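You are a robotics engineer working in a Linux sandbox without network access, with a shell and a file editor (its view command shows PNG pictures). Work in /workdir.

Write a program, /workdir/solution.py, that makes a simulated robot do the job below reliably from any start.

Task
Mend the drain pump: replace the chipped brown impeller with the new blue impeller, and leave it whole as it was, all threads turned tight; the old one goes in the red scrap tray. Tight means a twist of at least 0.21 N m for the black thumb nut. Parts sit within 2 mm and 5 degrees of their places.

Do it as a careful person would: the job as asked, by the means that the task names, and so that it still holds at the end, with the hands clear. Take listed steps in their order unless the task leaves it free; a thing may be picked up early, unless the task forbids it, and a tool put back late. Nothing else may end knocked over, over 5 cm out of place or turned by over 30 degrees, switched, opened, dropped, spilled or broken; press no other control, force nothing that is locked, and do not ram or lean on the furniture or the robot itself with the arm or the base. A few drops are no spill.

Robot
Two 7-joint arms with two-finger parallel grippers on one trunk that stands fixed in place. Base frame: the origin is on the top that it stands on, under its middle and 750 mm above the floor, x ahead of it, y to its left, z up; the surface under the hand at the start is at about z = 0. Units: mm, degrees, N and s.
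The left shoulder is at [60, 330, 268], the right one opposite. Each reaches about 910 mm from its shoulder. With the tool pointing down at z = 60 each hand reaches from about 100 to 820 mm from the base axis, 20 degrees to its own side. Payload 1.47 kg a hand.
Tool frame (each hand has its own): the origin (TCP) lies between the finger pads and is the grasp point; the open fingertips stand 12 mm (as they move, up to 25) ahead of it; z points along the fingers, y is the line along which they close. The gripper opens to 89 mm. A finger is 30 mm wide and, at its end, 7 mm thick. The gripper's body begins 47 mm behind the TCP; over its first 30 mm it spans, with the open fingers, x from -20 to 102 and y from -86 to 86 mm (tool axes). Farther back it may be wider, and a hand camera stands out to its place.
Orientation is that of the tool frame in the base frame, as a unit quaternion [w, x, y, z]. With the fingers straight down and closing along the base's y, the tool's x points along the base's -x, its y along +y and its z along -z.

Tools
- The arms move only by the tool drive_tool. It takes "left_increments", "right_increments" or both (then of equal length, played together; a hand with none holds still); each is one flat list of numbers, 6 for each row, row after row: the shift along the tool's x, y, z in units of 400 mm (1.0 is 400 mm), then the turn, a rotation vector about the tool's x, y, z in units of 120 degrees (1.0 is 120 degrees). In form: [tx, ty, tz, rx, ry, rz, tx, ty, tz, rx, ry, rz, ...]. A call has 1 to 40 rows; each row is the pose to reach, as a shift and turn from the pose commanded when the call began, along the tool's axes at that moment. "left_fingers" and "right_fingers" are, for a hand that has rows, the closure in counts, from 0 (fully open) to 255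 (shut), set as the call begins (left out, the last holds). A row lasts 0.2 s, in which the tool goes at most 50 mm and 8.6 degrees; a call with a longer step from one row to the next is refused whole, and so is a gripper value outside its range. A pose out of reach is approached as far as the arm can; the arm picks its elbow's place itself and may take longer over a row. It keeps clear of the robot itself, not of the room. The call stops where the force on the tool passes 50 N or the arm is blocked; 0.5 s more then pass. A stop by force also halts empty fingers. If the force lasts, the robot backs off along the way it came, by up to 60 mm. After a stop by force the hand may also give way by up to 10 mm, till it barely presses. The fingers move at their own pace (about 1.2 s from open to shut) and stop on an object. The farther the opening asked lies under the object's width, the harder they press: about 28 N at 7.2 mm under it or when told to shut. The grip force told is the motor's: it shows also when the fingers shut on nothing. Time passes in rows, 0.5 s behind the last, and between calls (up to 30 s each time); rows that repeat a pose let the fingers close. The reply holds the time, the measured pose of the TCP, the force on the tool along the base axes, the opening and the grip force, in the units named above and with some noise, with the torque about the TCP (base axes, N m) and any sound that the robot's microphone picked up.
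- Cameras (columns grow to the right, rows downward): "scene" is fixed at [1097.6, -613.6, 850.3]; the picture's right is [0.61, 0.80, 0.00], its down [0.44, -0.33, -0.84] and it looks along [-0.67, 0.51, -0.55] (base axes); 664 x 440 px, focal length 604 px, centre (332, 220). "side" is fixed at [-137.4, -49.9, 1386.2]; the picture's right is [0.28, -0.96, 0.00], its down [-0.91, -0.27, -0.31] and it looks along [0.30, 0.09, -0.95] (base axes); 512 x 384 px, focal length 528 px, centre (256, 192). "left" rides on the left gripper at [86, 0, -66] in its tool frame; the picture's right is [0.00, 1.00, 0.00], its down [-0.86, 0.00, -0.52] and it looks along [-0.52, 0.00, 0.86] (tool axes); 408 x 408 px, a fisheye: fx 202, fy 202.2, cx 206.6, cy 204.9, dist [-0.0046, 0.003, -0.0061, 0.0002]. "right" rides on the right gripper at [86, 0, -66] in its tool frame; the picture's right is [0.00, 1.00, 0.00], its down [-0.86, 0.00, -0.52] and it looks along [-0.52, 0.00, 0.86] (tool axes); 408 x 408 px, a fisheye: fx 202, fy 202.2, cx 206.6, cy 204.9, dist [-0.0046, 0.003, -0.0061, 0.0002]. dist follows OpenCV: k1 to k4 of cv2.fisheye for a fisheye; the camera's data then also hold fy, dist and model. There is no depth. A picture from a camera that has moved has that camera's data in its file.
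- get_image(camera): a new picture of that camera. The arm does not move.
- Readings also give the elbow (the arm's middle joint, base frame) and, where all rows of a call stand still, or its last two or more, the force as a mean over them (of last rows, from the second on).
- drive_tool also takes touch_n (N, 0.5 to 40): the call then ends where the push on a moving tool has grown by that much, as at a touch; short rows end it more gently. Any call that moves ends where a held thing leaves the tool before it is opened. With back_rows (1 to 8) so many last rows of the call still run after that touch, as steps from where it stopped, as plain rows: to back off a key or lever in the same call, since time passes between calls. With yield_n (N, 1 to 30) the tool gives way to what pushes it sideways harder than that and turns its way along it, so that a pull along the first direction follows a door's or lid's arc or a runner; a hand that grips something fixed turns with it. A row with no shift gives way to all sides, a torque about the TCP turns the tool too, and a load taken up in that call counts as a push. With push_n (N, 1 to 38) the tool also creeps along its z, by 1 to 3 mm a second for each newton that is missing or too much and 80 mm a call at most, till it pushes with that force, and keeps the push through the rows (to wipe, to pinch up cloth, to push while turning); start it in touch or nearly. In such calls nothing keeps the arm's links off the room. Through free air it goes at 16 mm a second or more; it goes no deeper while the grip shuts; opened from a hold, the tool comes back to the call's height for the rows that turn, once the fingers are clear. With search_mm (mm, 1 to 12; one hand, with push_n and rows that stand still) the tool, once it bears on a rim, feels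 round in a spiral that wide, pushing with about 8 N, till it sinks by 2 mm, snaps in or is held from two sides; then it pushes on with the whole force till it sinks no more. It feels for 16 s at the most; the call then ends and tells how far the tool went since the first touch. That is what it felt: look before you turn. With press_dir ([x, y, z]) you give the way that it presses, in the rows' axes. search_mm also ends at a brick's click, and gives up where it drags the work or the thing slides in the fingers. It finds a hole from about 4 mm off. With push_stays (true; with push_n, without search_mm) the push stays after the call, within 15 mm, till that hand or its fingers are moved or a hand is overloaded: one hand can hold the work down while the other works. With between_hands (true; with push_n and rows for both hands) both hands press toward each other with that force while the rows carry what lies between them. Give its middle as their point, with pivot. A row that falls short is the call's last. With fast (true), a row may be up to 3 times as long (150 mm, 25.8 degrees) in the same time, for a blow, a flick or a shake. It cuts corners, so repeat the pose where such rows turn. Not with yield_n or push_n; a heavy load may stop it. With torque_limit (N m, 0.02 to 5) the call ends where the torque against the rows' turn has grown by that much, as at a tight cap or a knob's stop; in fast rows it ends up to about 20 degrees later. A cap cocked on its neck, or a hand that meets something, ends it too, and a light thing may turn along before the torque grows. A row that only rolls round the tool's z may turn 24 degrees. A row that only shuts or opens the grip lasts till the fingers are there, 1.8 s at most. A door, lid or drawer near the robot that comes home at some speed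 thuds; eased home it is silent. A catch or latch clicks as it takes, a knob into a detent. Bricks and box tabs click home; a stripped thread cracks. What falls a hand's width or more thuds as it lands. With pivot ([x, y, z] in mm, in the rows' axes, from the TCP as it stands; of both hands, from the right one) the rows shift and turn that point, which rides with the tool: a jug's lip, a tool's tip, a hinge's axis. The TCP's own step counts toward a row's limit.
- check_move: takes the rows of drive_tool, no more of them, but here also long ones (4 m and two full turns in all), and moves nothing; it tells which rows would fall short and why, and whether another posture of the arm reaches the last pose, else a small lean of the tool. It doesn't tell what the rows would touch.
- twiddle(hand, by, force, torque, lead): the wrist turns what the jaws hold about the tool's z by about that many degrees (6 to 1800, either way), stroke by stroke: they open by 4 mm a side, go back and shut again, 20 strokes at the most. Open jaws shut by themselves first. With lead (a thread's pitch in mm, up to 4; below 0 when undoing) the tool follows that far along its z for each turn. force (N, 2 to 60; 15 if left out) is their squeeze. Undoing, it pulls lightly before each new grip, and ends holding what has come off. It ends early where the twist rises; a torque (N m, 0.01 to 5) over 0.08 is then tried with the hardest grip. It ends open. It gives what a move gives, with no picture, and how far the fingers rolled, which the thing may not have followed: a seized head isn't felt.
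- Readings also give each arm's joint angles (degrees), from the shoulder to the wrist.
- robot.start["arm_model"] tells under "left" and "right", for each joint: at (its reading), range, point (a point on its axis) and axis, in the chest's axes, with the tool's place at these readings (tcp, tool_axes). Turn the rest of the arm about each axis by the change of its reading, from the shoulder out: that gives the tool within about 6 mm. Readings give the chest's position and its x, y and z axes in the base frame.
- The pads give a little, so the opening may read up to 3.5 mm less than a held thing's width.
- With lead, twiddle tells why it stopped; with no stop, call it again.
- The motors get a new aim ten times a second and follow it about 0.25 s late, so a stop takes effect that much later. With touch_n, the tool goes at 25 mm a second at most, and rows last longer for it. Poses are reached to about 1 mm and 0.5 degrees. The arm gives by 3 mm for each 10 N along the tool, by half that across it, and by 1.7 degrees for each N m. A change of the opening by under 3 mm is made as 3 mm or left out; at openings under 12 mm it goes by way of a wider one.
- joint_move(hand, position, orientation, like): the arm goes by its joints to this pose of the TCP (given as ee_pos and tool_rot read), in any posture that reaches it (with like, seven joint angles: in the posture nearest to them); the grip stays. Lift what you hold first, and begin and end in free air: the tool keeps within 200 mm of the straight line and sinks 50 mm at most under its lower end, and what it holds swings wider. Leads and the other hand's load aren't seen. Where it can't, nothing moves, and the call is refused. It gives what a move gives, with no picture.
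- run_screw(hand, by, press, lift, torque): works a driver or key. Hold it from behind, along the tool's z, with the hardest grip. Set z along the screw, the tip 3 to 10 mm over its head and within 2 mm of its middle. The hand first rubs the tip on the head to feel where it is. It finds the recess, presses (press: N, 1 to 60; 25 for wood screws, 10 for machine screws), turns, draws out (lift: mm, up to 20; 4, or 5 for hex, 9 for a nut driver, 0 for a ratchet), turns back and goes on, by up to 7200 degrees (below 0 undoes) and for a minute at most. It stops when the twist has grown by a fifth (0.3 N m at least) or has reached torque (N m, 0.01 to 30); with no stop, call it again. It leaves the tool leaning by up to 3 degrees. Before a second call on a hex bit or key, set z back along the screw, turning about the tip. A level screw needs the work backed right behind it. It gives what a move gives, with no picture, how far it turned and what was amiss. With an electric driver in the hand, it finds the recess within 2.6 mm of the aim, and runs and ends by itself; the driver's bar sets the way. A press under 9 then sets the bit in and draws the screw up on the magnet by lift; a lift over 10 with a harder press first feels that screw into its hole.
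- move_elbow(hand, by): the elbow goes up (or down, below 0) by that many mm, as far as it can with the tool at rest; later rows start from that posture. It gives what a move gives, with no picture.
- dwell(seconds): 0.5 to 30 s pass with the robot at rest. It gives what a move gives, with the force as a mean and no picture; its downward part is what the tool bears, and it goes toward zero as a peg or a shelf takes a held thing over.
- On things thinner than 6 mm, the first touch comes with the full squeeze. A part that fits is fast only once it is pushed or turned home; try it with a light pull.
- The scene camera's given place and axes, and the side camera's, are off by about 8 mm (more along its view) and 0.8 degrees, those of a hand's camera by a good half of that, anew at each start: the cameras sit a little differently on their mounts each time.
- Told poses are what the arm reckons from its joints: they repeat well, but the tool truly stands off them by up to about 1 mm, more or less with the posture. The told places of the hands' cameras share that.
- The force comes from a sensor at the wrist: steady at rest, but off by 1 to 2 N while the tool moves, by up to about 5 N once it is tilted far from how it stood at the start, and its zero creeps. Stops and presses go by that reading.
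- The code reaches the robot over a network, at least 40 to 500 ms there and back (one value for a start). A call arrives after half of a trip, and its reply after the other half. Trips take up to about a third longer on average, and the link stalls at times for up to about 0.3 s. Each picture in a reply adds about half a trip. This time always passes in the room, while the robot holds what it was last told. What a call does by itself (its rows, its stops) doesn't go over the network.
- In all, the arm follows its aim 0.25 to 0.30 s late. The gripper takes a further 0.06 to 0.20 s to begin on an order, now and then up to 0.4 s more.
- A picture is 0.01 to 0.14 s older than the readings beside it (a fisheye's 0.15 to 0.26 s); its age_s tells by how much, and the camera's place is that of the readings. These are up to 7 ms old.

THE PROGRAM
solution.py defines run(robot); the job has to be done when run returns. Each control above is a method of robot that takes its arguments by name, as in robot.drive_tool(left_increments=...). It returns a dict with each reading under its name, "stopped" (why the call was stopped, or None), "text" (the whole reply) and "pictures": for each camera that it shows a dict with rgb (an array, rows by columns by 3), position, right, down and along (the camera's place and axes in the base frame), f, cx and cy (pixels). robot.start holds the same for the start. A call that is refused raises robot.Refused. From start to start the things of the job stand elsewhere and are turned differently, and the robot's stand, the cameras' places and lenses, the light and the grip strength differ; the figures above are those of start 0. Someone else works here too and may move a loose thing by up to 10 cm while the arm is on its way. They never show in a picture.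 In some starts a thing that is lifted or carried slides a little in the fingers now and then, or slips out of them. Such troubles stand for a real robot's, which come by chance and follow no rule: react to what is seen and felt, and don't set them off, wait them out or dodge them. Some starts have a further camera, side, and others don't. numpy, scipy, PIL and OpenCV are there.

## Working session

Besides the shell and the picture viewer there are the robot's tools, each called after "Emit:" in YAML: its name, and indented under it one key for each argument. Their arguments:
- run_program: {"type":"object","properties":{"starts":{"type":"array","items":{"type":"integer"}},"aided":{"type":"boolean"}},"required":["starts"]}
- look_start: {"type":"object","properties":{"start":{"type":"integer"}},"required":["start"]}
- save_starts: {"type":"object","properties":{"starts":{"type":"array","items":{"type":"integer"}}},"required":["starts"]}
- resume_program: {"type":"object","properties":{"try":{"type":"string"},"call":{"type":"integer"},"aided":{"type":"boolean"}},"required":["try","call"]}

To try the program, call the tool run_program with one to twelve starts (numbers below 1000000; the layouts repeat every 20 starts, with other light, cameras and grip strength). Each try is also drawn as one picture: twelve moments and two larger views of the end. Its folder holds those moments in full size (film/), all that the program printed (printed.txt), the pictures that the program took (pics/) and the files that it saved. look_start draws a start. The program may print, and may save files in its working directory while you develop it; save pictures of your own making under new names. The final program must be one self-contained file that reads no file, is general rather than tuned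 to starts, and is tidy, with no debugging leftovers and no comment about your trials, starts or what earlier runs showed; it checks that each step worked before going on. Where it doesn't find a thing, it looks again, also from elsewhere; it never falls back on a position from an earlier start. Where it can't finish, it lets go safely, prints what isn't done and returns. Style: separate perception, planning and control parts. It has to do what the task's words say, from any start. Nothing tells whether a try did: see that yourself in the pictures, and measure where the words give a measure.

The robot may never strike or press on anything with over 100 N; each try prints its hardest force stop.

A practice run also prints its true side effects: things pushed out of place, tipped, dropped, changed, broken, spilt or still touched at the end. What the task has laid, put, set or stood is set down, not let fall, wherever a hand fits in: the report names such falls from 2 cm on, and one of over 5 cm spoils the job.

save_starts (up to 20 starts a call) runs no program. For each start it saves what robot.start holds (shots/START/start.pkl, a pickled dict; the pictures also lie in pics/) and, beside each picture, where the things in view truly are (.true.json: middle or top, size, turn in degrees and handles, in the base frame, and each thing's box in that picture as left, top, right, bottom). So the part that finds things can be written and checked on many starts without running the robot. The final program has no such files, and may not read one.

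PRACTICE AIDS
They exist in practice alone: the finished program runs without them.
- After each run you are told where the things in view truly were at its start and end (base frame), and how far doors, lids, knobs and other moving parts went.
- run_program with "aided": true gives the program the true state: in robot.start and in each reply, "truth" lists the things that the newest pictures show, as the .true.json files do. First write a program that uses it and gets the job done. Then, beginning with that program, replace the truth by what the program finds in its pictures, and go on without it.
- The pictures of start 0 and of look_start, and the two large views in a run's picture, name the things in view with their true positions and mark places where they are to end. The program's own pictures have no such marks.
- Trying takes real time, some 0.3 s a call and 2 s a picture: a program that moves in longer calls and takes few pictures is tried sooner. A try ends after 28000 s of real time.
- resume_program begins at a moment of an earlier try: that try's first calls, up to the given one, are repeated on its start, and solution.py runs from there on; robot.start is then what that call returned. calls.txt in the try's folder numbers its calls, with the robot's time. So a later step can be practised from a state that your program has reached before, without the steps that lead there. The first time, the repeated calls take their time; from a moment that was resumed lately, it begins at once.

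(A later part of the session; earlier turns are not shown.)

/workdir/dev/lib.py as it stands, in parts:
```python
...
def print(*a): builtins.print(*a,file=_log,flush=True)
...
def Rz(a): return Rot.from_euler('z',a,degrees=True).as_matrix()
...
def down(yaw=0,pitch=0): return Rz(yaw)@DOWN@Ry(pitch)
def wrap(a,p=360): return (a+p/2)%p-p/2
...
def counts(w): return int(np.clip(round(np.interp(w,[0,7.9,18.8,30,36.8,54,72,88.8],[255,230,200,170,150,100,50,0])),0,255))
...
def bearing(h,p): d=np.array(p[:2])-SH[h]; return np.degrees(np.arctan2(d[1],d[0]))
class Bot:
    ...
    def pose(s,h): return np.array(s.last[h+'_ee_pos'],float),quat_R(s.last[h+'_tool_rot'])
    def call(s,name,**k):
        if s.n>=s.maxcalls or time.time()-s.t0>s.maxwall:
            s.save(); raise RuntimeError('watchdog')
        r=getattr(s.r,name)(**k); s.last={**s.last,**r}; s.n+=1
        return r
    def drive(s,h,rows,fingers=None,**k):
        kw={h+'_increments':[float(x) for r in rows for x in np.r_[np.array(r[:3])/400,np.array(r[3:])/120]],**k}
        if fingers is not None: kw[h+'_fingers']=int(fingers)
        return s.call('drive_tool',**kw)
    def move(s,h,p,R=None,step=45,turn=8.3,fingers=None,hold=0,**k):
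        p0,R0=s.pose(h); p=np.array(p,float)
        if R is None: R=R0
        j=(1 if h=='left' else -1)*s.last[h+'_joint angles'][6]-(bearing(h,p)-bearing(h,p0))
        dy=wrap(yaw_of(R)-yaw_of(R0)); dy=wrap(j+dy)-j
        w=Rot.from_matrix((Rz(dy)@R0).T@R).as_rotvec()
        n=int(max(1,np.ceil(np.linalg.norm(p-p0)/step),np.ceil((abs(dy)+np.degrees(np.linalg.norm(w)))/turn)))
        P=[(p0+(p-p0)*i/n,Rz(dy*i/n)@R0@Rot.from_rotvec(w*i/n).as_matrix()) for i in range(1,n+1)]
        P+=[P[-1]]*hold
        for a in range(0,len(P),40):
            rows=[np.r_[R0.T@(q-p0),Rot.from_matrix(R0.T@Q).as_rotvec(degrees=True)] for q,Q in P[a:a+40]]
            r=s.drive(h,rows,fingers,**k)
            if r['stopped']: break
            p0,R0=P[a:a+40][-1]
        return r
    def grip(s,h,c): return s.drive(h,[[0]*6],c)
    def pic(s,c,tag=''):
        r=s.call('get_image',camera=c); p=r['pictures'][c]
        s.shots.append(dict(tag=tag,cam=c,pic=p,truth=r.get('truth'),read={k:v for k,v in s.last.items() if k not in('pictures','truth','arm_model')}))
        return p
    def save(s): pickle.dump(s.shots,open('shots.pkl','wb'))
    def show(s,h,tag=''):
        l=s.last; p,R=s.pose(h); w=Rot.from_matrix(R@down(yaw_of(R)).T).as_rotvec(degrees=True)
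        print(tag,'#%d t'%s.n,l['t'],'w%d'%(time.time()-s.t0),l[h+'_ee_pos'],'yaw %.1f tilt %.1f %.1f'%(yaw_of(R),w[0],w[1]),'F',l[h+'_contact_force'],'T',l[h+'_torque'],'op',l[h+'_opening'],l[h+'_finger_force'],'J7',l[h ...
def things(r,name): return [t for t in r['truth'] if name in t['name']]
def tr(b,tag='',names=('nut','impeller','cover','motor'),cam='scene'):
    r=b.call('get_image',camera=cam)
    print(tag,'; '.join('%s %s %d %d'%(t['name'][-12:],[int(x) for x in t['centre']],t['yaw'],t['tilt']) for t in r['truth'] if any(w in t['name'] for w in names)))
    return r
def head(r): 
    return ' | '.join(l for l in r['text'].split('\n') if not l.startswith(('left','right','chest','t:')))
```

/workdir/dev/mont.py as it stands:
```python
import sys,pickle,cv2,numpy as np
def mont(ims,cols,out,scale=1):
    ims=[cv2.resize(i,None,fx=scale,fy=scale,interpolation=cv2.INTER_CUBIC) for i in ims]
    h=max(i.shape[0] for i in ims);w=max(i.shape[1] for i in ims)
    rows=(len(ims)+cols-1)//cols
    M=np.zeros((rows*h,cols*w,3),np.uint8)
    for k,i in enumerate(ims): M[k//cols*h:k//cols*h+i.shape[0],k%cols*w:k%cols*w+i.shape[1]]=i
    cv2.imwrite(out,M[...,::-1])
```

```bash
cd /workdir; for d in $(ls -d runs/* | tail -2); do echo $d; cat $d/log.txt | cut -c1-330; done; cd dev;  python3 -c "
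from mont import *
S=pickle.load(open('../runs/007_start8/shots.pkl','rb'))
T=pickle.load(open('../runs/007_start4/shots.pkl','rb'))
mont([S[i]['pic']['rgb'] for i in (2,6,8)]+[T[i]['pic']['rgb'] for i in (2,6,8)],3,'../v/a.png',1.0)"
```

```text
runs/007_start4
[300, -600, 380] #2 t 3.9 w3 [299.8, -600.1, 379.5] yaw 60.1 tilt 0.2 -0.1 F [0.0, -0.1, -0.2] T [0.01, 0.01, 0.01] op 88.8 0.1 J7 71.4 
[-48.0, -21.6, -0.5, 113.4, 0.1, 88.3, 71.4] [20.0, -285.9, 560.1]
left hand would fall short: row 1, 2, 3, 4, 5, 6, 7, 8, 9, 10, 11, 12, 13, 14, 15, 16, 17, 18, 19, 20, 21 (row 1: the arm would meet the other arm; short by 46.0 mm and 0.0 degrees; another posture of the arm reaches the last pose)
[400, -760, 420] #7 t 8.2 w10 [400.0, -760.0, 420.7] yaw 60.0 tilt -0.3 0.1 F [-0.2, -0.2, 0.3] T [0.02, -0.04, 0.0] op 88.8 0.0 J7 67.7 
[-49.2, 20.3, -3.6, 58.5, 1.0, 101.1, 67.7] [156.1, -446.0, 525.1]
left hand would fall short: row 1, 2, 3, 4, 5, 6, 7, 8, 9, 10, 11, 12, 13, 14, 15, 16, 17, 18, 19, 20, 21 (row 1: the arm would meet the other arm; short by 46.0 mm and 0.0 degrees; no clear posture reaches the last pose from here; it does with the tool turned by [-9.0, 12.0, 0.0] degrees about the base axes)
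[480, -700, 480] #12 t 11.0 w15 [453.3, -719.5, 459.4] yaw 59.9 tilt -0.0 0.3 F [-0.2, 0.0, 0.0] T [0.01, -0.03, 0.0] op 88.8 0.1 J7 75.0 
[-44.2, 38.2, -2.0, 21.4, 1.3, 120.6, 75.0] [218.1, -486.0, 466.1]
left hand would fall short: row 1, 2, 3, 4, 5, 6, 7, 8, 9, 10, 11, 12, 13, 14, 15, 16, 17, 18, 19, 20, 21 (row 1: the arm would meet the other arm; short by 48.0 mm and 0.0 degrees; no clear posture reaches the last pose from here; it does with the tool turned by [-9.0, 12.0, 0.0] degrees about the base axes)
[250, -880, 450] #17 t 14.6 w21 [306.6, -834.3, 451.6] yaw 60.0 tilt -0.1 0.1 F [0.0, -0.1, 0.0] T [0.02, 0.0, 0.01] op 88.8 0.0 J7 55.4 
[-62.9, 37.4, -3.6, 24.6, 2.3, 118.1, 55.4] [157.2, -526.9, 469.2]
left hand would fall short: row 1, 2, 3, 4, 5, 6, 7, 8, 9, 10, 11, 12, 13, 14, 15, 16, 17, 18, 19, 20, 21 (row 1: the arm would meet the other arm; short by 57.0 mm and 0.0 degrees; no clear posture reaches the last pose from here; it does with the tool turned by [-9.0, 12.0, 0.0] degrees about the base axes)
[100, -880, 450] #22 t 17.8 w26 [99.7, -879.9, 449.2] yaw 60.1 tilt 0.1 -0.1 F [-0.2, -0.4, -0.8] T [0.05, -0.02, 0.0] op 88.8 0.0 J7 32.1 
[-81.2, 27.7, -9.3, 42.0, 4.6, 110.6, 32.1] [79.1, -510.9, 503.0]
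left hand would fall short: row 1, 2, 3, 4, 5, 6, 7, 8, 9, 10, 11, 12, 13, 14, 15, 16, 17, 18, 19, 20, 21 (row 1: the arm would meet the other arm; short by 48.0 mm and 0.0 degrees; no clear posture reaches the last pose from here; it does with the tool turned by [-30.0, 5.0, 0.0] degrees about the base axes)
runs/007_start8
[300, -600, 380] #2 t 4.3 w3 [299.6, -600.2, 379.6] yaw 60.0 tilt -0.2 -0.1 F [-0.3, 0.4, 0.0] T [-0.06, -0.04, 0.0] op 88.7 0.1 J7 70.0 
[-53.6, -21.9, 4.1, 113.6, 1.5, 88.1, 70.0] [27.0, -278.9, 559.1]
left hand would fall short: row 1, 2, 3, 4, 5, 6, 7, 8, 9, 10, 11, 12, 13, 14, 15, 16, 17, 18, 19, 20, 21 (row 1: the arm would meet the other arm; short by 29.0 mm and 0.0 degrees; no clear posture reaches the last pose from here; it does with the tool turned by [-12.0, -9.0, 0.0] degrees about the base axes)
[400, -760, 420] #7 t 11.1 w11 [400.5, -759.0, 421.6] yaw 60.1 tilt -0.1 -0.1 F [0.2, 0.1, -0.3] T [-0.01, 0.01, -0.01] op 88.7 0.0 J7 68.8 
[-53.1, 20.2, 2.3, 58.5, -0.8, 101.2, 68.8] [152.1, -449.0, 525.0]
left hand would fall short: row 2, 3, 4, 5, 6, 7, 8, 9, 10, 11, 12, 13, 14, 15, 16, 17, 18, 19, 20, 21 (row 2: the arm would meet the other arm; short by 3.0 mm and 15.0 degrees; no clear posture reaches the last pose from here; it does with the tool turned by [-3.0, -15.0, 0.0] degrees about the base axes)
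[480, -700, 480] #12 t 16.0 w18 [454.2, -719.1, 460.2] yaw 60.1 tilt 0.0 0.0 F [0.2, -0.1, 0.0] T [0.02, 0.02, 0.0] op 88.7 0.1 J7 75.8 
[-45.3, 38.1, 2.7, 21.4, -2.0, 120.5, 75.8] [218.0, -486.0, 465.9]
left hand would fall short: row 1, 2, 3, 4, 5, 6, 7, 8, 9, 10, 11, 12, 13, 14, 15, 16, 17, 18, 19, 20, 21 (row 1: the arm would meet the other arm; short by 30.0 mm and 0.0 degrees; no clear posture reaches the last pose from here; it does with the tool turned by [-12.0, -9.0, 0.0] degrees about the base axes)
[250, -880, 450] #17 t 21.1 w25 [301.0, -837.8, 450.9] yaw 60.1 tilt 0.0 0.0 F [0.5, 0.0, -0.5] T [0.0, 0.07, 0.0] op 88.7 0.1 J7 55.3 
[-64.6, 39.4, 0.2, 21.0, -0.2, 119.6, 55.3] [156.9, -535.0, 461.0]
left hand would fall short: row 7, 8, 9, 10, 11, 12, 13, 14, 15, 16, 17, 18, 19, 20, 21 (row 7: the arm would meet the other arm; short by 0.0 mm and 8.0 degrees; no clear posture reaches the last pose from here; it does with the tool turned by [-3.0, -15.0, 0.0] degrees about the base axes)
[100, -880, 450] #22 t 25.4 w31 [99.1, -878.8, 449.9] yaw 60.1 tilt 0.1 -0.1 F [-0.1, 0.3, 0.0] T [-0.05, -0.01, 0.0] op 88.7 0.0 J7 32.9 
[-83.3, 27.2, -5.2, 42.5, 2.7, 110.4, 32.9] [76.1, -509.8, 505.0]
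left hand would fall short: row 7, 8, 9, 10, 11, 12, 13, 14, 15, 16, 17, 18, 19 (row 7: the arm would meet the other arm; short by 0.0 mm and 8.0 degrees; another posture of the arm reaches the last pose)
```

View /workdir/v/a.png

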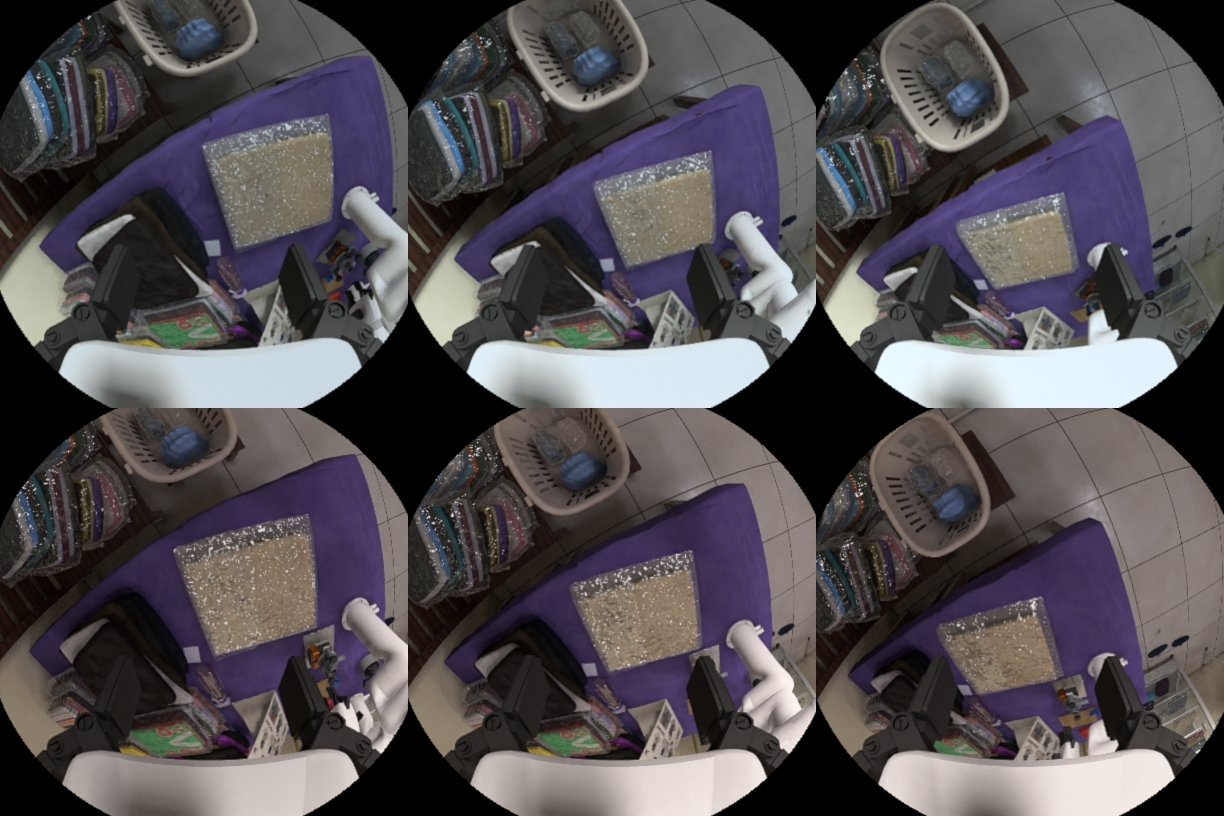

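```bash
cd /workdir; cat > dev/e5.py <<'E'
def run(robot):
    b=Bot(robot,250,600); H='left'
    nuts=[t['centre'] for t in things(robot.start,'nut')]
    nut=np.array(min(nuts,key=lambda n:np.hypot(n[0]-60,n[1]+330)))
    b.move(H,[330,-150,220],down(100),fingers=counts(42))
    for park in ([400,-760,420],[100,-850,420],[-250,-750,420],[-450,-520,420]):
        b.move('right',park,down(bearing('right',park)+120)); b.show('right',park); print(b.last['right_joint angles'],b.last['right_elbow'])
        p0,R0=b.pose(H)
        tgt=np.r_[nut[:2],134]; out=''
        for yaw in range(-60,271,15):
            a=yaw-100
            rows=[np.r_[0,0,0,0,0,-a/2],np.r_[0,0,0,0,0,-a],np.r_[R0.T@(tgt+[0,0,60]-p0),0,0,-a],np.r_[R0.T@(tgt-p0),0,0,-a]]
            r=b.call('check_move',left_increments=[float(x) for r in rows for x in np.r_[r[:3]/400,r[3:]/120]])
            t=r['text']
            out+=' %d:%s'%(yaw,'ok' if 'would fall short' not in t else t.split('short by ')[1].split(' ')[0]+('' if 'other arm' in t else '!'))
        print(out, time.time()-b.t0)
        b.pic('right','park')
    print(t); b.pic('scene'); b.pic('side')
    b.save()
E
cat dev/lib.py dev/e5.py > solution.py
```

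```text
(no output)
```

Emit:
run_program:
  starts: [8,4,7]
  aided: true

```text
start 8: the program ran to its end; ended at 49 s after 103 calls; force stops 0; side effects: none; picture: runs/008_start8/film.png
truly, at the start (base frame, mm): pump motor middle [162.0, -151.0, 59.0], turned -141.0 degrees; new blue impeller middle [213.0, 33.0, 18.0], turned 53.0 degrees; pump cover middle [155.0, -139.0, 98.0], turned -141.0 degrees; black thumb nut middle [207.0, -115.0, 114.0], turned -141.0 degrees; black thumb nut middle [121.0, -184.0, 114.0], turned -141.0 degrees; chipped brown impeller middle [162.0, -151.0, 82.0], turned -141.0 degrees; scrap top [217.0, 294.0, 4.0], turned -87.0 degrees; drain pump leaflet middle [504.0, 97.0, 133.0], turned -88.0 degrees; bagged beige trousers middle [302.0, -523.0, 29.0], turned -103.0 degrees; open laundry bag middle [315.0, -527.0, 21.0]; folded sarong middle [303.0, -524.0, 9.0], turned -103.0 degrees; perfume bottle trigger middle [612.0, -188.0, 29.0], turned to -0.0 degrees (shut 0.0, open 16.0); pump parts board middle [235.0, 107.0, 4.0], turned -87.0 degrees; paper slip middle [574.0, -420.0, 1.0], its own corners [[566.0, -379.0, 0.0], [538.0, -443.0, 0.0], [582.0, -462.0, 0.0], [610.0, -398.0, 0.0]], 100% lying open; perfume spray bottle middle [579.0, -257.0, 29.0], turned 173.0 degrees; folded t-shirt middle [813.0, 172.0, 93.0], turned -87.0 degrees
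truly, at the end (base frame, mm): pump motor middle [162.0, -151.0, 59.0], turned -141.0 degrees; new blue impeller middle [213.0, 33.0, 18.0], turned 53.0 degrees; pump cover middle [155.0, -139.0, 98.0], turned -141.0 degrees; black thumb nut middle [207.0, -115.0, 114.0], turned -141.0 degrees; black thumb nut middle [121.0, -184.0, 114.0], turned -141.0 degrees; chipped brown impeller middle [162.0, -151.0, 82.0], turned -141.0 degrees; scrap top [217.0, 294.0, 4.0], turned -87.0 degrees; drain pump leaflet middle [504.0, 97.0, 133.0], turned -88.0 degrees; perfume spray bottle middle [579.0, -257.0, 29.0], turned 173.0 degrees; pump parts board middle [235.0, 107.0, 4.0], turned -87.0 degrees; bagged beige trousers middle [302.0, -523.0, 29.0], turned -103.0 degrees; paper slip middle [574.0, -420.0, 1.0], its own corners [[566.0, -379.0, 0.0], [538.0, -443.0, 0.0], [582.0, -462.0, 0.0], [610.0, -398.0, 0.0]], 100% lying open; open laundry bag middle [315.0, -527.0, 21.0]; folded sarong middle [303.0, -524.0, 9.0], turned -103.0 degrees
truly, parts that move: perfume bottle trigger turns from 0 (shut) to 16 (open) degrees: -0 at the start, -0 to -0 on the way, -0 at the end

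start 4: the program ran to its end; ended at 26 s after 103 calls; force stops 0; side effects: none; picture: runs/008_start4/film.png
truly, at the start (base frame, mm): pump motor middle [225.0, -263.0, 59.0], turned -98.0 degrees; new blue impeller middle [189.0, -5.0, 18.0], turned 91.0 degrees; pump cover middle [212.0, -258.0, 98.0], turned -98.0 degrees; black thumb nut middle [232.0, -206.0, 114.0], turned -98.0 degrees; black thumb nut middle [218.0, -315.0, 114.0], turned -98.0 degrees; chipped brown impeller middle [225.0, -263.0, 82.0], turned -98.0 degrees; scrap top [261.0, 214.0, 4.0], turned -85.0 degrees; drain pump leaflet middle [552.0, 69.0, 133.0], turned -94.0 degrees; bagged beige trousers middle [352.0, -573.0, 29.0], turned -103.0 degrees; open laundry bag middle [365.0, -577.0, 21.0]; folded sarong middle [353.0, -574.0, 9.0], turned -103.0 degrees; pump parts board middle [279.0, 26.0, 4.0], turned -98.0 degrees; perfume bottle trigger middle [662.0, -238.0, 29.0], turned to -0.0 degrees (shut 0.0, open 16.0); paper slip middle [624.0, -470.0, 1.0], its own corners [[616.0, -429.0, 0.0], [588.0, -493.0, 0.0], [632.0, -512.0, 0.0], [660.0, -448.0, 0.0]], 100% lying open; red scrap tray middle [261.0, 214.0, 15.0], turned -85.0 degrees
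truly, at the end (base frame, mm): pump motor middle [225.0, -263.0, 59.0], turned -98.0 degrees; new blue impeller middle [189.0, -5.0, 18.0], turned 91.0 degrees; pump cover middle [212.0, -258.0, 98.0], turned -98.0 degrees; black thumb nut middle [232.0, -206.0, 114.0], turned -98.0 degrees; black thumb nut middle [218.0, -315.0, 114.0], turned -98.0 degrees; chipped brown impeller middle [225.0, -263.0, 82.0], turned -98.0 degrees; scrap top [261.0, 214.0, 4.0], turned -85.0 degrees; pump parts board middle [279.0, 26.0, 4.0], turned -98.0 degrees; drain pump leaflet middle [552.0, 69.0, 133.0], turned -94.0 degrees; perfume spray bottle middle [629.0, -307.0, 29.0], turned 173.0 degrees; perfume bottle trigger middle [662.0, -238.0, 29.0], turned to -0.0 degrees (shut 0.0, open 16.0); red scrap tray middle [261.0, 214.0, 15.0], turned -85.0 degrees
truly, parts that move: perfume bottle trigger turns from 0 (shut) to 16 (open) degrees: -0 at the start, -0 to -0 on the way, -0 at the end

start 7: the program ran to its end; ended at 31 s after 103 calls; force stops 0; side effects: none; picture: runs/008_start7/film.png
truly, at the start (base frame, mm): pump motor middle [179.0, -165.0, 59.0], turned -89.0 degrees; new blue impeller middle [200.0, 4.0, 18.0], turned 159.0 degrees; pump cover middle [166.0, -163.0, 98.0], turned -89.0 degrees; black thumb nut middle [178.0, -107.0, 114.0], turned -89.0 degrees; black thumb nut middle [180.0, -217.0, 114.0], turned -89.0 degrees; chipped brown impeller middle [179.0, -165.0, 82.0], turned -89.0 degrees; scrap top [208.0, 242.0, 4.0], turned -95.0 degrees; bagged beige trousers middle [302.0, -573.0, 29.0], turned -103.0 degrees; drain pump leaflet middle [490.0, 93.0, 133.0], turned -88.0 degrees; open laundry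 bag middle [315.0, -577.0, 21.0]; folded sarong middle [303.0, -574.0, 9.0], turned -103.0 degrees; paper slip middle [574.0, -470.0, 1.0], its own corners [[566.0, -428.0, 0.0], [538.0, -493.0, 0.0], [582.0, -512.0, 0.0], [610.0, -448.0, 0.0]], 100% lying open; perfume spray bottle middle [579.0, -307.0, 29.0], turned 173.0 degrees; folded sweater middle [761.0, -582.0, 129.0], turned -97.0 degrees; perfume bottle trigger middle [612.0, -238.0, 29.0], turned to -0.0 degrees (shut 0.0, open 16.0); folded shirt middle [770.0, -558.0, 101.0], turned -92.0 degrees
truly, at the end (base frame, mm): pump motor middle [179.0, -165.0, 59.0], turned -89.0 degrees; new blue impeller middle [200.0, 4.0, 18.0], turned 159.0 degrees; pump cover middle [166.0, -163.0, 98.0], turned -89.0 degrees; black thumb nut middle [178.0, -107.0, 114.0], turned -89.0 degrees; black thumb nut middle [180.0, -217.0, 114.0], turned -89.0 degrees; chipped brown impeller middle [179.0, -165.0, 82.0], turned -89.0 degrees; scrap top [208.0, 242.0, 4.0], turned -95.0 degrees; drain pump leaflet middle [490.0, 93.0, 133.0], turned -88.0 degrees; pump parts board middle [212.0, 53.0, 4.0], turned -87.0 degrees; perfume bottle trigger middle [612.0, -238.0, 29.0], turned to -0.0 degrees (shut 0.0, open 16.0); perfume spray bottle middle [579.0, -307.0, 29.0], turned 173.0 degrees
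truly, parts that move: perfume bottle trigger turns from 0 (shut) to 16 (open) degrees: -0 at the start, -0 to -0 on the way, -0 at the end
```

```bash
cd /workdir; for d in $(ls -d runs/* | tail -3); do echo $d; cat $d/log.txt | cut -c1-330; done
```

```text
runs/008_start4
[400, -760, 420] #2 t 5.9 w5 [399.9, -760.2, 419.6] yaw 68.5 tilt 0.2 -0.1 F [-0.2, -0.3, -0.3] T [0.03, -0.03, 0.0] op 88.8 0.2 J7 61.1 
[-56.3, 20.6, 6.8, 58.3, -2.3, 101.3, 61.1] [148.9, -453.0, 523.9]
 -60:52.0 -45:52.0 -30:52.0 -15:77.0 0:102.0 15:118.0 30:119.0 45:113.0 60:48.0 75:53.0 90:62.0 105:63.0 120:49.0 135:47.0 150:47.0 165:57.0 180:62.0 195:59.0 210:62.0 225:58.0 240:44.0 255:54.0 270:63.0 18.152000904083252
[100, -850, 420] #27 t 11.2 w21 [99.3, -849.2, 421.2] yaw 34.3 tilt -0.2 0.2 F [-0.5, -0.1, -0.3] T [0.01, -0.07, 0.0] op 88.8 0.1 J7 58.3 
[-75.8, 13.0, -12.3, 69.1, 2.7, 98.1, 58.3] [77.3, -445.1, 542.2]
 -60:68.0 -45:58.0 -30:47.0 -15:52.0 0:78.0 15:101.0 30:111.0 45:111.0 60:83.0 75:48.0 90:58.0 105:67.0 120:68.0 135:59.0 150:40.0 165:45.0 180:53.0 195:53.0 210:52.0 225:54.0 240:49.0 255:42.0 270:58.0 33.50938868522644
[-250, -750, 420] #52 t 17.1 w36 [-249.6, -750.8, 419.8] yaw -6.2 tilt -0.1 -0.2 F [-0.3, 0.1, 0.2] T [-0.02, -0.04, 0.0] op 88.8 0.1 J7 55.2 
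[-103.9, 14.9, -29.0, 68.2, 7.6, 98.8, 55.2] [6.1, -440.0, 539.1]
 -60:45.0 -45:45.0 -30:33.0 -15:25.0 0:47.0 15:64.0 30:80.0 45:82.0 60:75.0 75:23.0 90:29.0 105:39.0 120:45.0 135:45.0 150:33.0 165:16.0 180:25.0 195:30.0 210:29.0 225:30.0 240:29.0 255:18.0 270:23.0 49.54856324195862
[-450, -520, 420] #77 t 22.5 w52 [-449.0, -518.0, 421.2] yaw -39.6 tilt -0.1 -0.1 F [0.2, 0.0, 0.0] T [0.01, 0.03, 0.0] op 88.8 0.0 J7 51.5 
[-132.3, 22.8, -41.5, 60.0, 15.4, 102.1, 51.5] [-65.7, -417.1, 522.9]
 -60:5.0 -45:5.0 -30:ok -15:5.0 0:26.0 15:43.0 30:45.0 45:44.0 60:38.0 75:ok 90:ok 105:ok 120:5.0 135:6.0 150:ok 165:ok 180:ok 195:ok 210:ok 225:ok 240:ok 255:ok 270:ok 59.658199310302734
every row is in reach
runs/008_start7
[400, -760, 420] #2 t 6.1 w5 [400.2, -759.8, 420.8] yaw 68.4 tilt -0.2 0.1 F [0.0, 0.0, 0.0] T [0.01, 0.0, -0.01] op 88.9 0.1 J7 64.7 
[-67.1, 21.6, 23.5, 58.2, -8.8, 101.7, 64.7] [138.0, -462.0, 523.0]
 -60:25.0 -45:39.0 -30:39.0 -15:31.0 0:22.0 15:14.0 30:71.0 45:79.0 60:79.0 75:64.0 90:36.0 105:16.0 120:25.0 135:39.0 150:39.0 165:31.0 180:16.0 195:8.0 210:21.0 225:23.0 240:21.0 255:23.0 270:19.0 18.36207127571106
[100, -850, 420] #27 t 12.9 w22 [102.2, -849.4, 418.2] yaw 34.6 tilt 0.4 -0.0 F [0.0, 0.2, 0.2] T [-0.03, 0.0, -0.02] op 88.9 0.1 J7 61.3 
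[-91.9, 13.4, 8.2, 68.7, -1.8, 98.4, 61.3] [63.9, -448.0, 541.0]
 -60:ok -45:ok -30:ok -15:ok 0:ok 15:ok 30:22.0 45:36.0 60:48.0 75:45.0 90:29.0 105:50.0 120:ok 135:ok 150:ok 165:ok 180:ok 195:ok 210:ok 225:ok 240:ok 255:ok 270:ok 28.583113431930542
[-250, -750, 420] #52 t 20.1 w32 [-251.5, -750.3, 419.2] yaw -6.7 tilt -0.0 -0.3 F [-0.2, -0.1, -0.2] T [0.02, -0.03, -0.01] op 88.9 0.0 J7 58.5 
[-119.2, 13.6, -9.5, 68.4, 2.5, 98.3, 58.5] [-6.0, -429.8, 541.0]
 -60:ok -45:ok -30:ok -15:ok 0:ok 15:ok 30:9.0 45:16.0 60:17.0 75:9.0 90:ok 105:ok 120:ok 135:ok 150:ok 165:ok 180:ok 195:ok 210:ok 225:ok 240:ok 255:ok 270:ok 38.40619969367981
[-450, -520, 420] #77 t 26.3 w41 [-449.7, -519.1, 420.0] yaw -39.5 tilt -0.1 -0.1 F [0.1, 0.1, -0.2] T [-0.02, 0.03, -0.01] op 88.9 0.1 J7 55.4 
[-143.6, 20.1, -23.3, 60.4, 8.1, 100.8, 55.4] [-70.1, -399.9, 527.0]
 -60:ok -45:ok -30:ok -15:ok 0:ok 15:4.0 30:17.0 45:17.0 60:59.0 75:ok 90:ok 105:ok 120:ok 135:ok 150:ok 165:ok 180:ok 195:ok 210:ok 225:ok 240:ok 255:ok 270:ok 47.48524045944214
every row is in reach
runs/008_start8
[400, -760, 420] #2 t 6.8 w6 [400.6, -759.1, 420.3] yaw 68.2 tilt 0.0 0.2 F [0.1, 0.3, -0.1] T [-0.05, 0.01, 0.0] op 88.7 0.1 J7 62.9 
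[-60.8, 20.9, 13.9, 58.1, -5.1, 101.6, 62.9] [144.9, -457.0, 523.9]
 -60:11.0 -45:ok -30:59.0 -15:60.0 0:51.0 15:33.0 30:17.0 45:116.0 60:117.0 75:108.0 90:85.0 105:57.0 120:29.0 135:48.0 150:57.0 165:60.0 180:51.0 195:33.0 210:11.0 225:ok 240:ok 255:21.0 270:12.0 21.21081256866455
[100, -850, 420] #27 t 17.8 w25 [100.4, -851.6, 418.0] yaw 34.6 tilt 0.2 -0.3 F [0.3, 0.3, -0.1] T [-0.03, 0.02, 0.0] op 88.7 0.0 J7 59.9 
[-86.1, 13.5, 0.4, 68.5, 0.2, 98.1, 59.9] [69.0, -449.2, 541.0]
 -60:ok -45:ok -30:ok -15:ok 0:ok 15:ok 30:ok 45:15.0 60:57.0 75:71.0 90:65.0 105:43.0 120:12.0 135:ok 150:ok 165:ok 180:ok 195:ok 210:ok 225:ok 240:ok 255:ok 270:ok 34.83550763130188
[-250, -750, 420] #52 t 28.9 w38 [-250.2, -749.3, 421.0] yaw -6.4 tilt -0.2 0.0 F [0.2, 0.1, 0.0] T [-0.02, 0.01, 0.0] op 88.7 0.2 J7 57.1 
[-111.6, 13.5, -18.8, 68.9, 4.4, 98.1, 57.1] [1.0, -431.9, 541.1]
 -60:ok -45:ok -30:ok -15:ok 0:ok 15:ok 30:ok 45:29.0 60:29.0 75:21.0 90:19.0 105:ok 120:ok 135:ok 150:ok 165:ok 180:ok 195:ok 210:ok 225:ok 240:ok 255:ok 270:ok 48.35097408294678
[-450, -520, 420] #77 t 39.3 w51 [-450.1, -519.9, 419.8] yaw -39.6 tilt -0.3 -0.1 F [0.1, -0.2, -0.2] T [0.02, 0.03, 0.0] op 88.7 0.1 J7 52.6 
[-135.4, 22.3, -36.6, 59.7, 13.6, 101.8, 52.6] [-68.9, -413.0, 522.9]
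 -60:ok -45:ok -30:ok -15:ok 0:ok 15:ok 30:ok 45:41.0 60:40.0 75:28.0 90:4.0 105:ok 120:ok 135:ok 150:ok 165:ok 180:ok 195:ok 210:ok 225:ok 240:ok 255:ok 270:ok 60.44303488731384
every row is in reach
```

```bash
cd /workdir; python3 - <<'E'
s=open('dev/lib.py').read()
s=s.replace("""        p0,R0=s.pose(h); p=np.array(p,float)
        if R is None: R=R0
""","""        p0,R0=s.aim(h); p=np.array(p,float)
        if R is None: R=R0
""").replace("""            p0,R0=P[a:a+40][-1]
        return r
""","""            p0,R0=P[a:a+40][-1]
        s.cmd[h]=(p0,R0) if not r['stopped'] and 'push_n' not in k else s.pose(h)
        return r
    def aim(s,h):
        p,R=s.pose(h)
        if h in s.cmd and np.linalg.norm(s.cmd[h][0]-p)<8 and Rot.from_matrix(R.T@s.cmd[h][1]).magnitude()<0.05: return s.cmd[h]
        return p,R
    def sync(s,h): s.cmd[h]=s.pose(h)
    def fine(s,h,p,R):
        s.move(h,p,R,hold=1)
        for i in range(2):
            if np.linalg.norm(s.pose(h)[0]-p)<0.35: break
            s.sync(h); s.move(h,p,R,hold=1)
""").replace("s.n=0;","s.n=0; s.cmd={};")
s+='''
def fk(model,q,chest):
    p=np.array(model['tcp'],float); R=np.array(model['tool_axes'],float).T
    for i in range(6,-1,-1):
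        a=np.array(model['axis'][i]); o=np.array(model['point'][i])
        Q=Rot.from_rotvec(a/np.linalg.norm(a)*(q[i]-model['at'][i]),degrees=True).as_matrix()
        p=o+Q@(p-o); R=Q@R
    return p+chest,Rot.from_matrix(R)
'''
open('dev/lib.py','w').write(s)
E
cat > dev/e6.py <<'E'
H='left'
def T(b,name):
    L=things(b.last,name)
    return L
def vec(t,z=0): return np.r_[t['centre'][:2],z]
def views(b,c,tag,yaws=(-30,150,250),z=165):
    for yaw,dx in zip(yaws,(50,75,30,60)):
        b.move(H,c+[0,0,z]+Rz(yaw)@[dx,0,0],down(yaw),hold=1); b.pic(H,tag)
def rel(b,p): b.move(H,b.aim(H)[0]+np.array(p),step=15)
def setdown(b,spot,z,w,tag):
    R=b.aim(H)[1]
    b.move(H,[*spot,max(b.aim(H)[0][2],z+60)],R); b.move(H,[*spot,z+20],R,hold=1); b.pic(H,tag+'_low'); tr(b,'low',(tag[:5],),H)
    b.move(H,[*spot,z-12],R,step=2,touch_n=3); b.show(H,'touch')
    b.grip(H,counts(w)); b.move(H,[*spot,z+70],R,step=25,hold=1); b.pic(H,tag+'_down')
    b.move(H,np.r_[spot,z+70]+R@[-70,0,0],R,hold=1); b.pic(H,tag+'_down')
def profile(b,p,R,z1,dz,fmax,tag):
    out=[]
    z=b.aim(H)[0][2]
    for i in range(30):
        z+=dz
        if (z-z1)*np.sign(dz)>0.01: break
        r=b.move(H,[p[0],p[1],z],R,step=2,hold=2); F=r['left_contact_force']
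        out.append('%.1f:%s'%(r['left_ee_pos'][2],F))
        if np.linalg.norm(F)>fmax or r['stopped']: out.append(str(r['stopped'])); break
    print(tag,' '.join(out))
def run(robot):
    b=Bot(robot,520,3000)
    try: job(b,robot)
    finally: b.save()
def job(b,robot):
    b.move(H,[330,40,340],down(0),fingers=0)
    b.move('right',[330,-660,420],down(60))
    q=[115,-20,-172,70,0,105,0]
    p,R=fk(robot.start['arm_model']['right'],q,np.array(robot.start['chest position'])); x,y,z,w=R.as_quat()
    print('park',p)
    r=b.call('joint_move',hand='right',position=p.tolist(),orientation=[w,x,y,z],like=q); print(r['right_joint angles'],r['right_elbow'],head(r))
    b.pic(H,'over'); b.pic('scene','over'); b.pic(H,'over')
    m=T(b,'motor')[0]; nuts=sorted([vec(t) for t in T(b,'nut')],key=lambda n:-np.linalg.norm(n-vec(m)))
    cy=m['yaw']; tray=vec(T(b,'red scrap')[0]); board=T(b,'board')[0]; blue=vec(T(b,'blue')[0])
    c=(vec(m)+nuts[0]+nuts[1]+Rz(cy)@[5,0,0])/3
    cand=[vec(board)+Rz(board['yaw'])@[i,j,0] for i in(-60,0,60) for j in (-65,0,60)]
    cand=[s for s in cand if np.linalg.norm(s-blue)>75]; cand.sort(key=lambda s:s[0]); spots=[cand[0][:2],cand[1][:2]]
    cspot=np.array([c[0]+165,-250]) if c[0]<300 else np.array([170,-130.])
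    b.move(H,c+[60,0,300],down(0)); views(b,c,'pump',(-35,100,175,255))
    Y=190
    for n,spot in zip(nuts,spots):
        b.move(H,n+[0,0,175],down(Y),fingers=counts(42),hold=1); b.pic(H,'nuthover')
        b.move(H,n+[0,0,134],down(Y),step=15); b.show(H,'atnut'); print(b.last.get("left joints allow a turn about the tool's z of"))
        for i in range(6):
            r=b.call('twiddle',hand=H,by=-1800,force=30,lead=-1,torque=0.8); print(head(r)); b.show(H); b.sync(H)
            if r['left_opening']<31: break
        b.pic(H,'nut_off')
        rel(b,[0,0,25]); b.pic(H,'nut_held'); tr(b,'lift',('nut',),H); b.show(H)
        setdown(b,spot,36,44,'nut'); b.move(H,b.aim(H)[0]*[1,1,0]+[0,0,180])
    print('CALL nuts off',b.n)
    views(b,c,'nonuts',(130,230))
    YC=wrap(cy-190,180)+190
    b.move(H,c+[0,0,170],down(YC),fingers=counts(48),hold=1); b.pic(H,'coverhover')
    b.move(H,c+[0,0,134],step=15); b.grip(H,255); b.show(H,'closed'); b.pic(H,'cover_grip')
    profile(b,c,down(YC),146,2,40,'coverlift'); profile(b,c,down(YC),194,12,40,'coverlift'); b.pic(H,'cover_held'); tr(b,'',cam=H)
    setdown(b,cspot,62,48,'cover')
    b.move(H,[*cspot,180]); views(b,c,'open',(130,230),160)
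    print('CALL cover off',b.n)
    b.move(H,c+[0,0,150],down(YC),fingers=counts(60),hold=1); b.pic(H,'oldhover')
    b.move(H,c+[0,0,99],step=10,touch_n=6); b.show(H,'atold'); b.grip(H,255); b.show(H,'closed'); b.pic(H,'old_grip')
    profile(b,c,down(YC),121,1.5,45,'oldlift'); tr(b,'',cam=H)
    b.move(H,c+[0,0,160]); b.pic(H,'old_held')
    b.move(H,tray+[0,0,160],down(YC)); b.pic(H,'tray')
    setdown(b,tray[:2],30,58,'brown')
    b.move(H,[*tray[:2],180]); views(b,c,'bare',(130,230),160)
    print('CALL old out',b.n)
    b.move(H,[*blue[:2],180]); b.pic(H,'x'); t=T(b,'blue')[0]
    for i in range(2):
        yb=wrap(t['yaw']-150,90)+150; blue=vec(t)
        b.move(H,blue+[0,0,75],down(yb),fingers=counts(62),hold=1); b.pic(H,'bluehover'); t=T(b,'blue')[0]
    b.move(H,blue+[0,0,35],step=10,touch_n=6); b.grip(H,255); b.show(H,'closed'); b.pic(H,'blue_grip')
    b.move(H,blue+[0,0,160]); b.move(H,c+[0,0,160],down(YC)); b.fine(H,c+[0,0,124],down(YC)); b.pic(H,'blue_over'); tr(b,'',cam=H); b.show(H)
    print('CALL blue over',b.n)
    profile(b,c,down(YC),92,-1.5,12,'bluein'); tr(b,'',cam=H)
    r=b.drive(H,[[0]*6]*5,push_n=20,search_mm=4); print(head(r)); b.show(H); b.sync(H); b.pic(H,'blue_in')
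    b.grip(H,counts(60)); b.move(H,c+[0,0,160],down(YC),step=15); tr(b,'blue released',cam=H); views(b,c,'new',(130,),160)
    b.move(H,[*cspot,170],down(YC)); b.pic(H,'x'); t=T(b,'cover')[0]; cc=vec(t)+Rz(t['yaw'])@[2.5,14.3,0]; yc=wrap(t['yaw']-YC,180)+YC
    b.move(H,cc+[0,0,100],down(yc),fingers=counts(48),hold=1); b.pic(H,'coverhover2')
    b.move(H,cc+[0,0,62],step=10,touch_n=6); b.grip(H,255); b.show(H,'closed'); b.pic(H,'cover_grip2')
    b.move(H,cc+[0,0,195]); b.move(H,c+[0,0,195],down(YC)); b.fine(H,c+[0,0,184],down(YC)); b.pic(H,'cover_over'); tr(b,'',cam=H)
    print('CALL cover over',b.n)
    profile(b,c,down(YC),128,-2,12,'coverin'); tr(b,'',cam=H)
    r=b.drive(H,[[0]*6]*5,push_n=15,search_mm=4); print(head(r)); b.show(H); b.sync(H)
    b.grip(H,counts(48)); b.move(H,c+[0,0,180],down(YC),step=15); tr(b,'cover released',cam=H)
    for n,spot in zip(nuts,spots):
        b.move(H,[*spot,180],down(Y))
        for i in range(2):
            b.pic(H,'nuthover2'); s=min([vec(t) for t in T(b,'nut') if t['centre'][2]<50],key=lambda v:np.linalg.norm(v[:2]-spot))
            b.move(H,s+[0,0,75],down(Y),fingers=counts(44),hold=1)
        b.move(H,s+[0,0,36],step=10,touch_n=6); b.grip(H,255); b.show(H,'closed'); b.pic(H,'nut_grip2')
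        b.move(H,s+[0,0,170]); b.move(H,n+[0,0,170]); b.fine(H,n+[0,0,150],down(Y)); b.pic(H,'nut_over'); tr(b,'',('nut',),H)
        print('CALL nut over',b.n)
        profile(b,n,down(Y),134,-1,5,'nutin')
        if b.pose(H)[0][2]>143.5:
            r=b.drive(H,[[0]*6]*5,push_n=8,search_mm=3); print(head(r)); b.show(H); b.sync(H)
        for i in range(5):
            r=b.call('twiddle',hand=H,by=1800,force=20,lead=1,torque=0.32); print(head(r)); b.show(H); b.sync(H)
            if r['stopped']: break
        b.grip(H,counts(44)); rel(b,[0,0,45]); tr(b,'',cam=H)
    views(b,c,'done',(130,))
E
cat dev/lib.py dev/e6.py > solution.py
```

```text
(no output)
```

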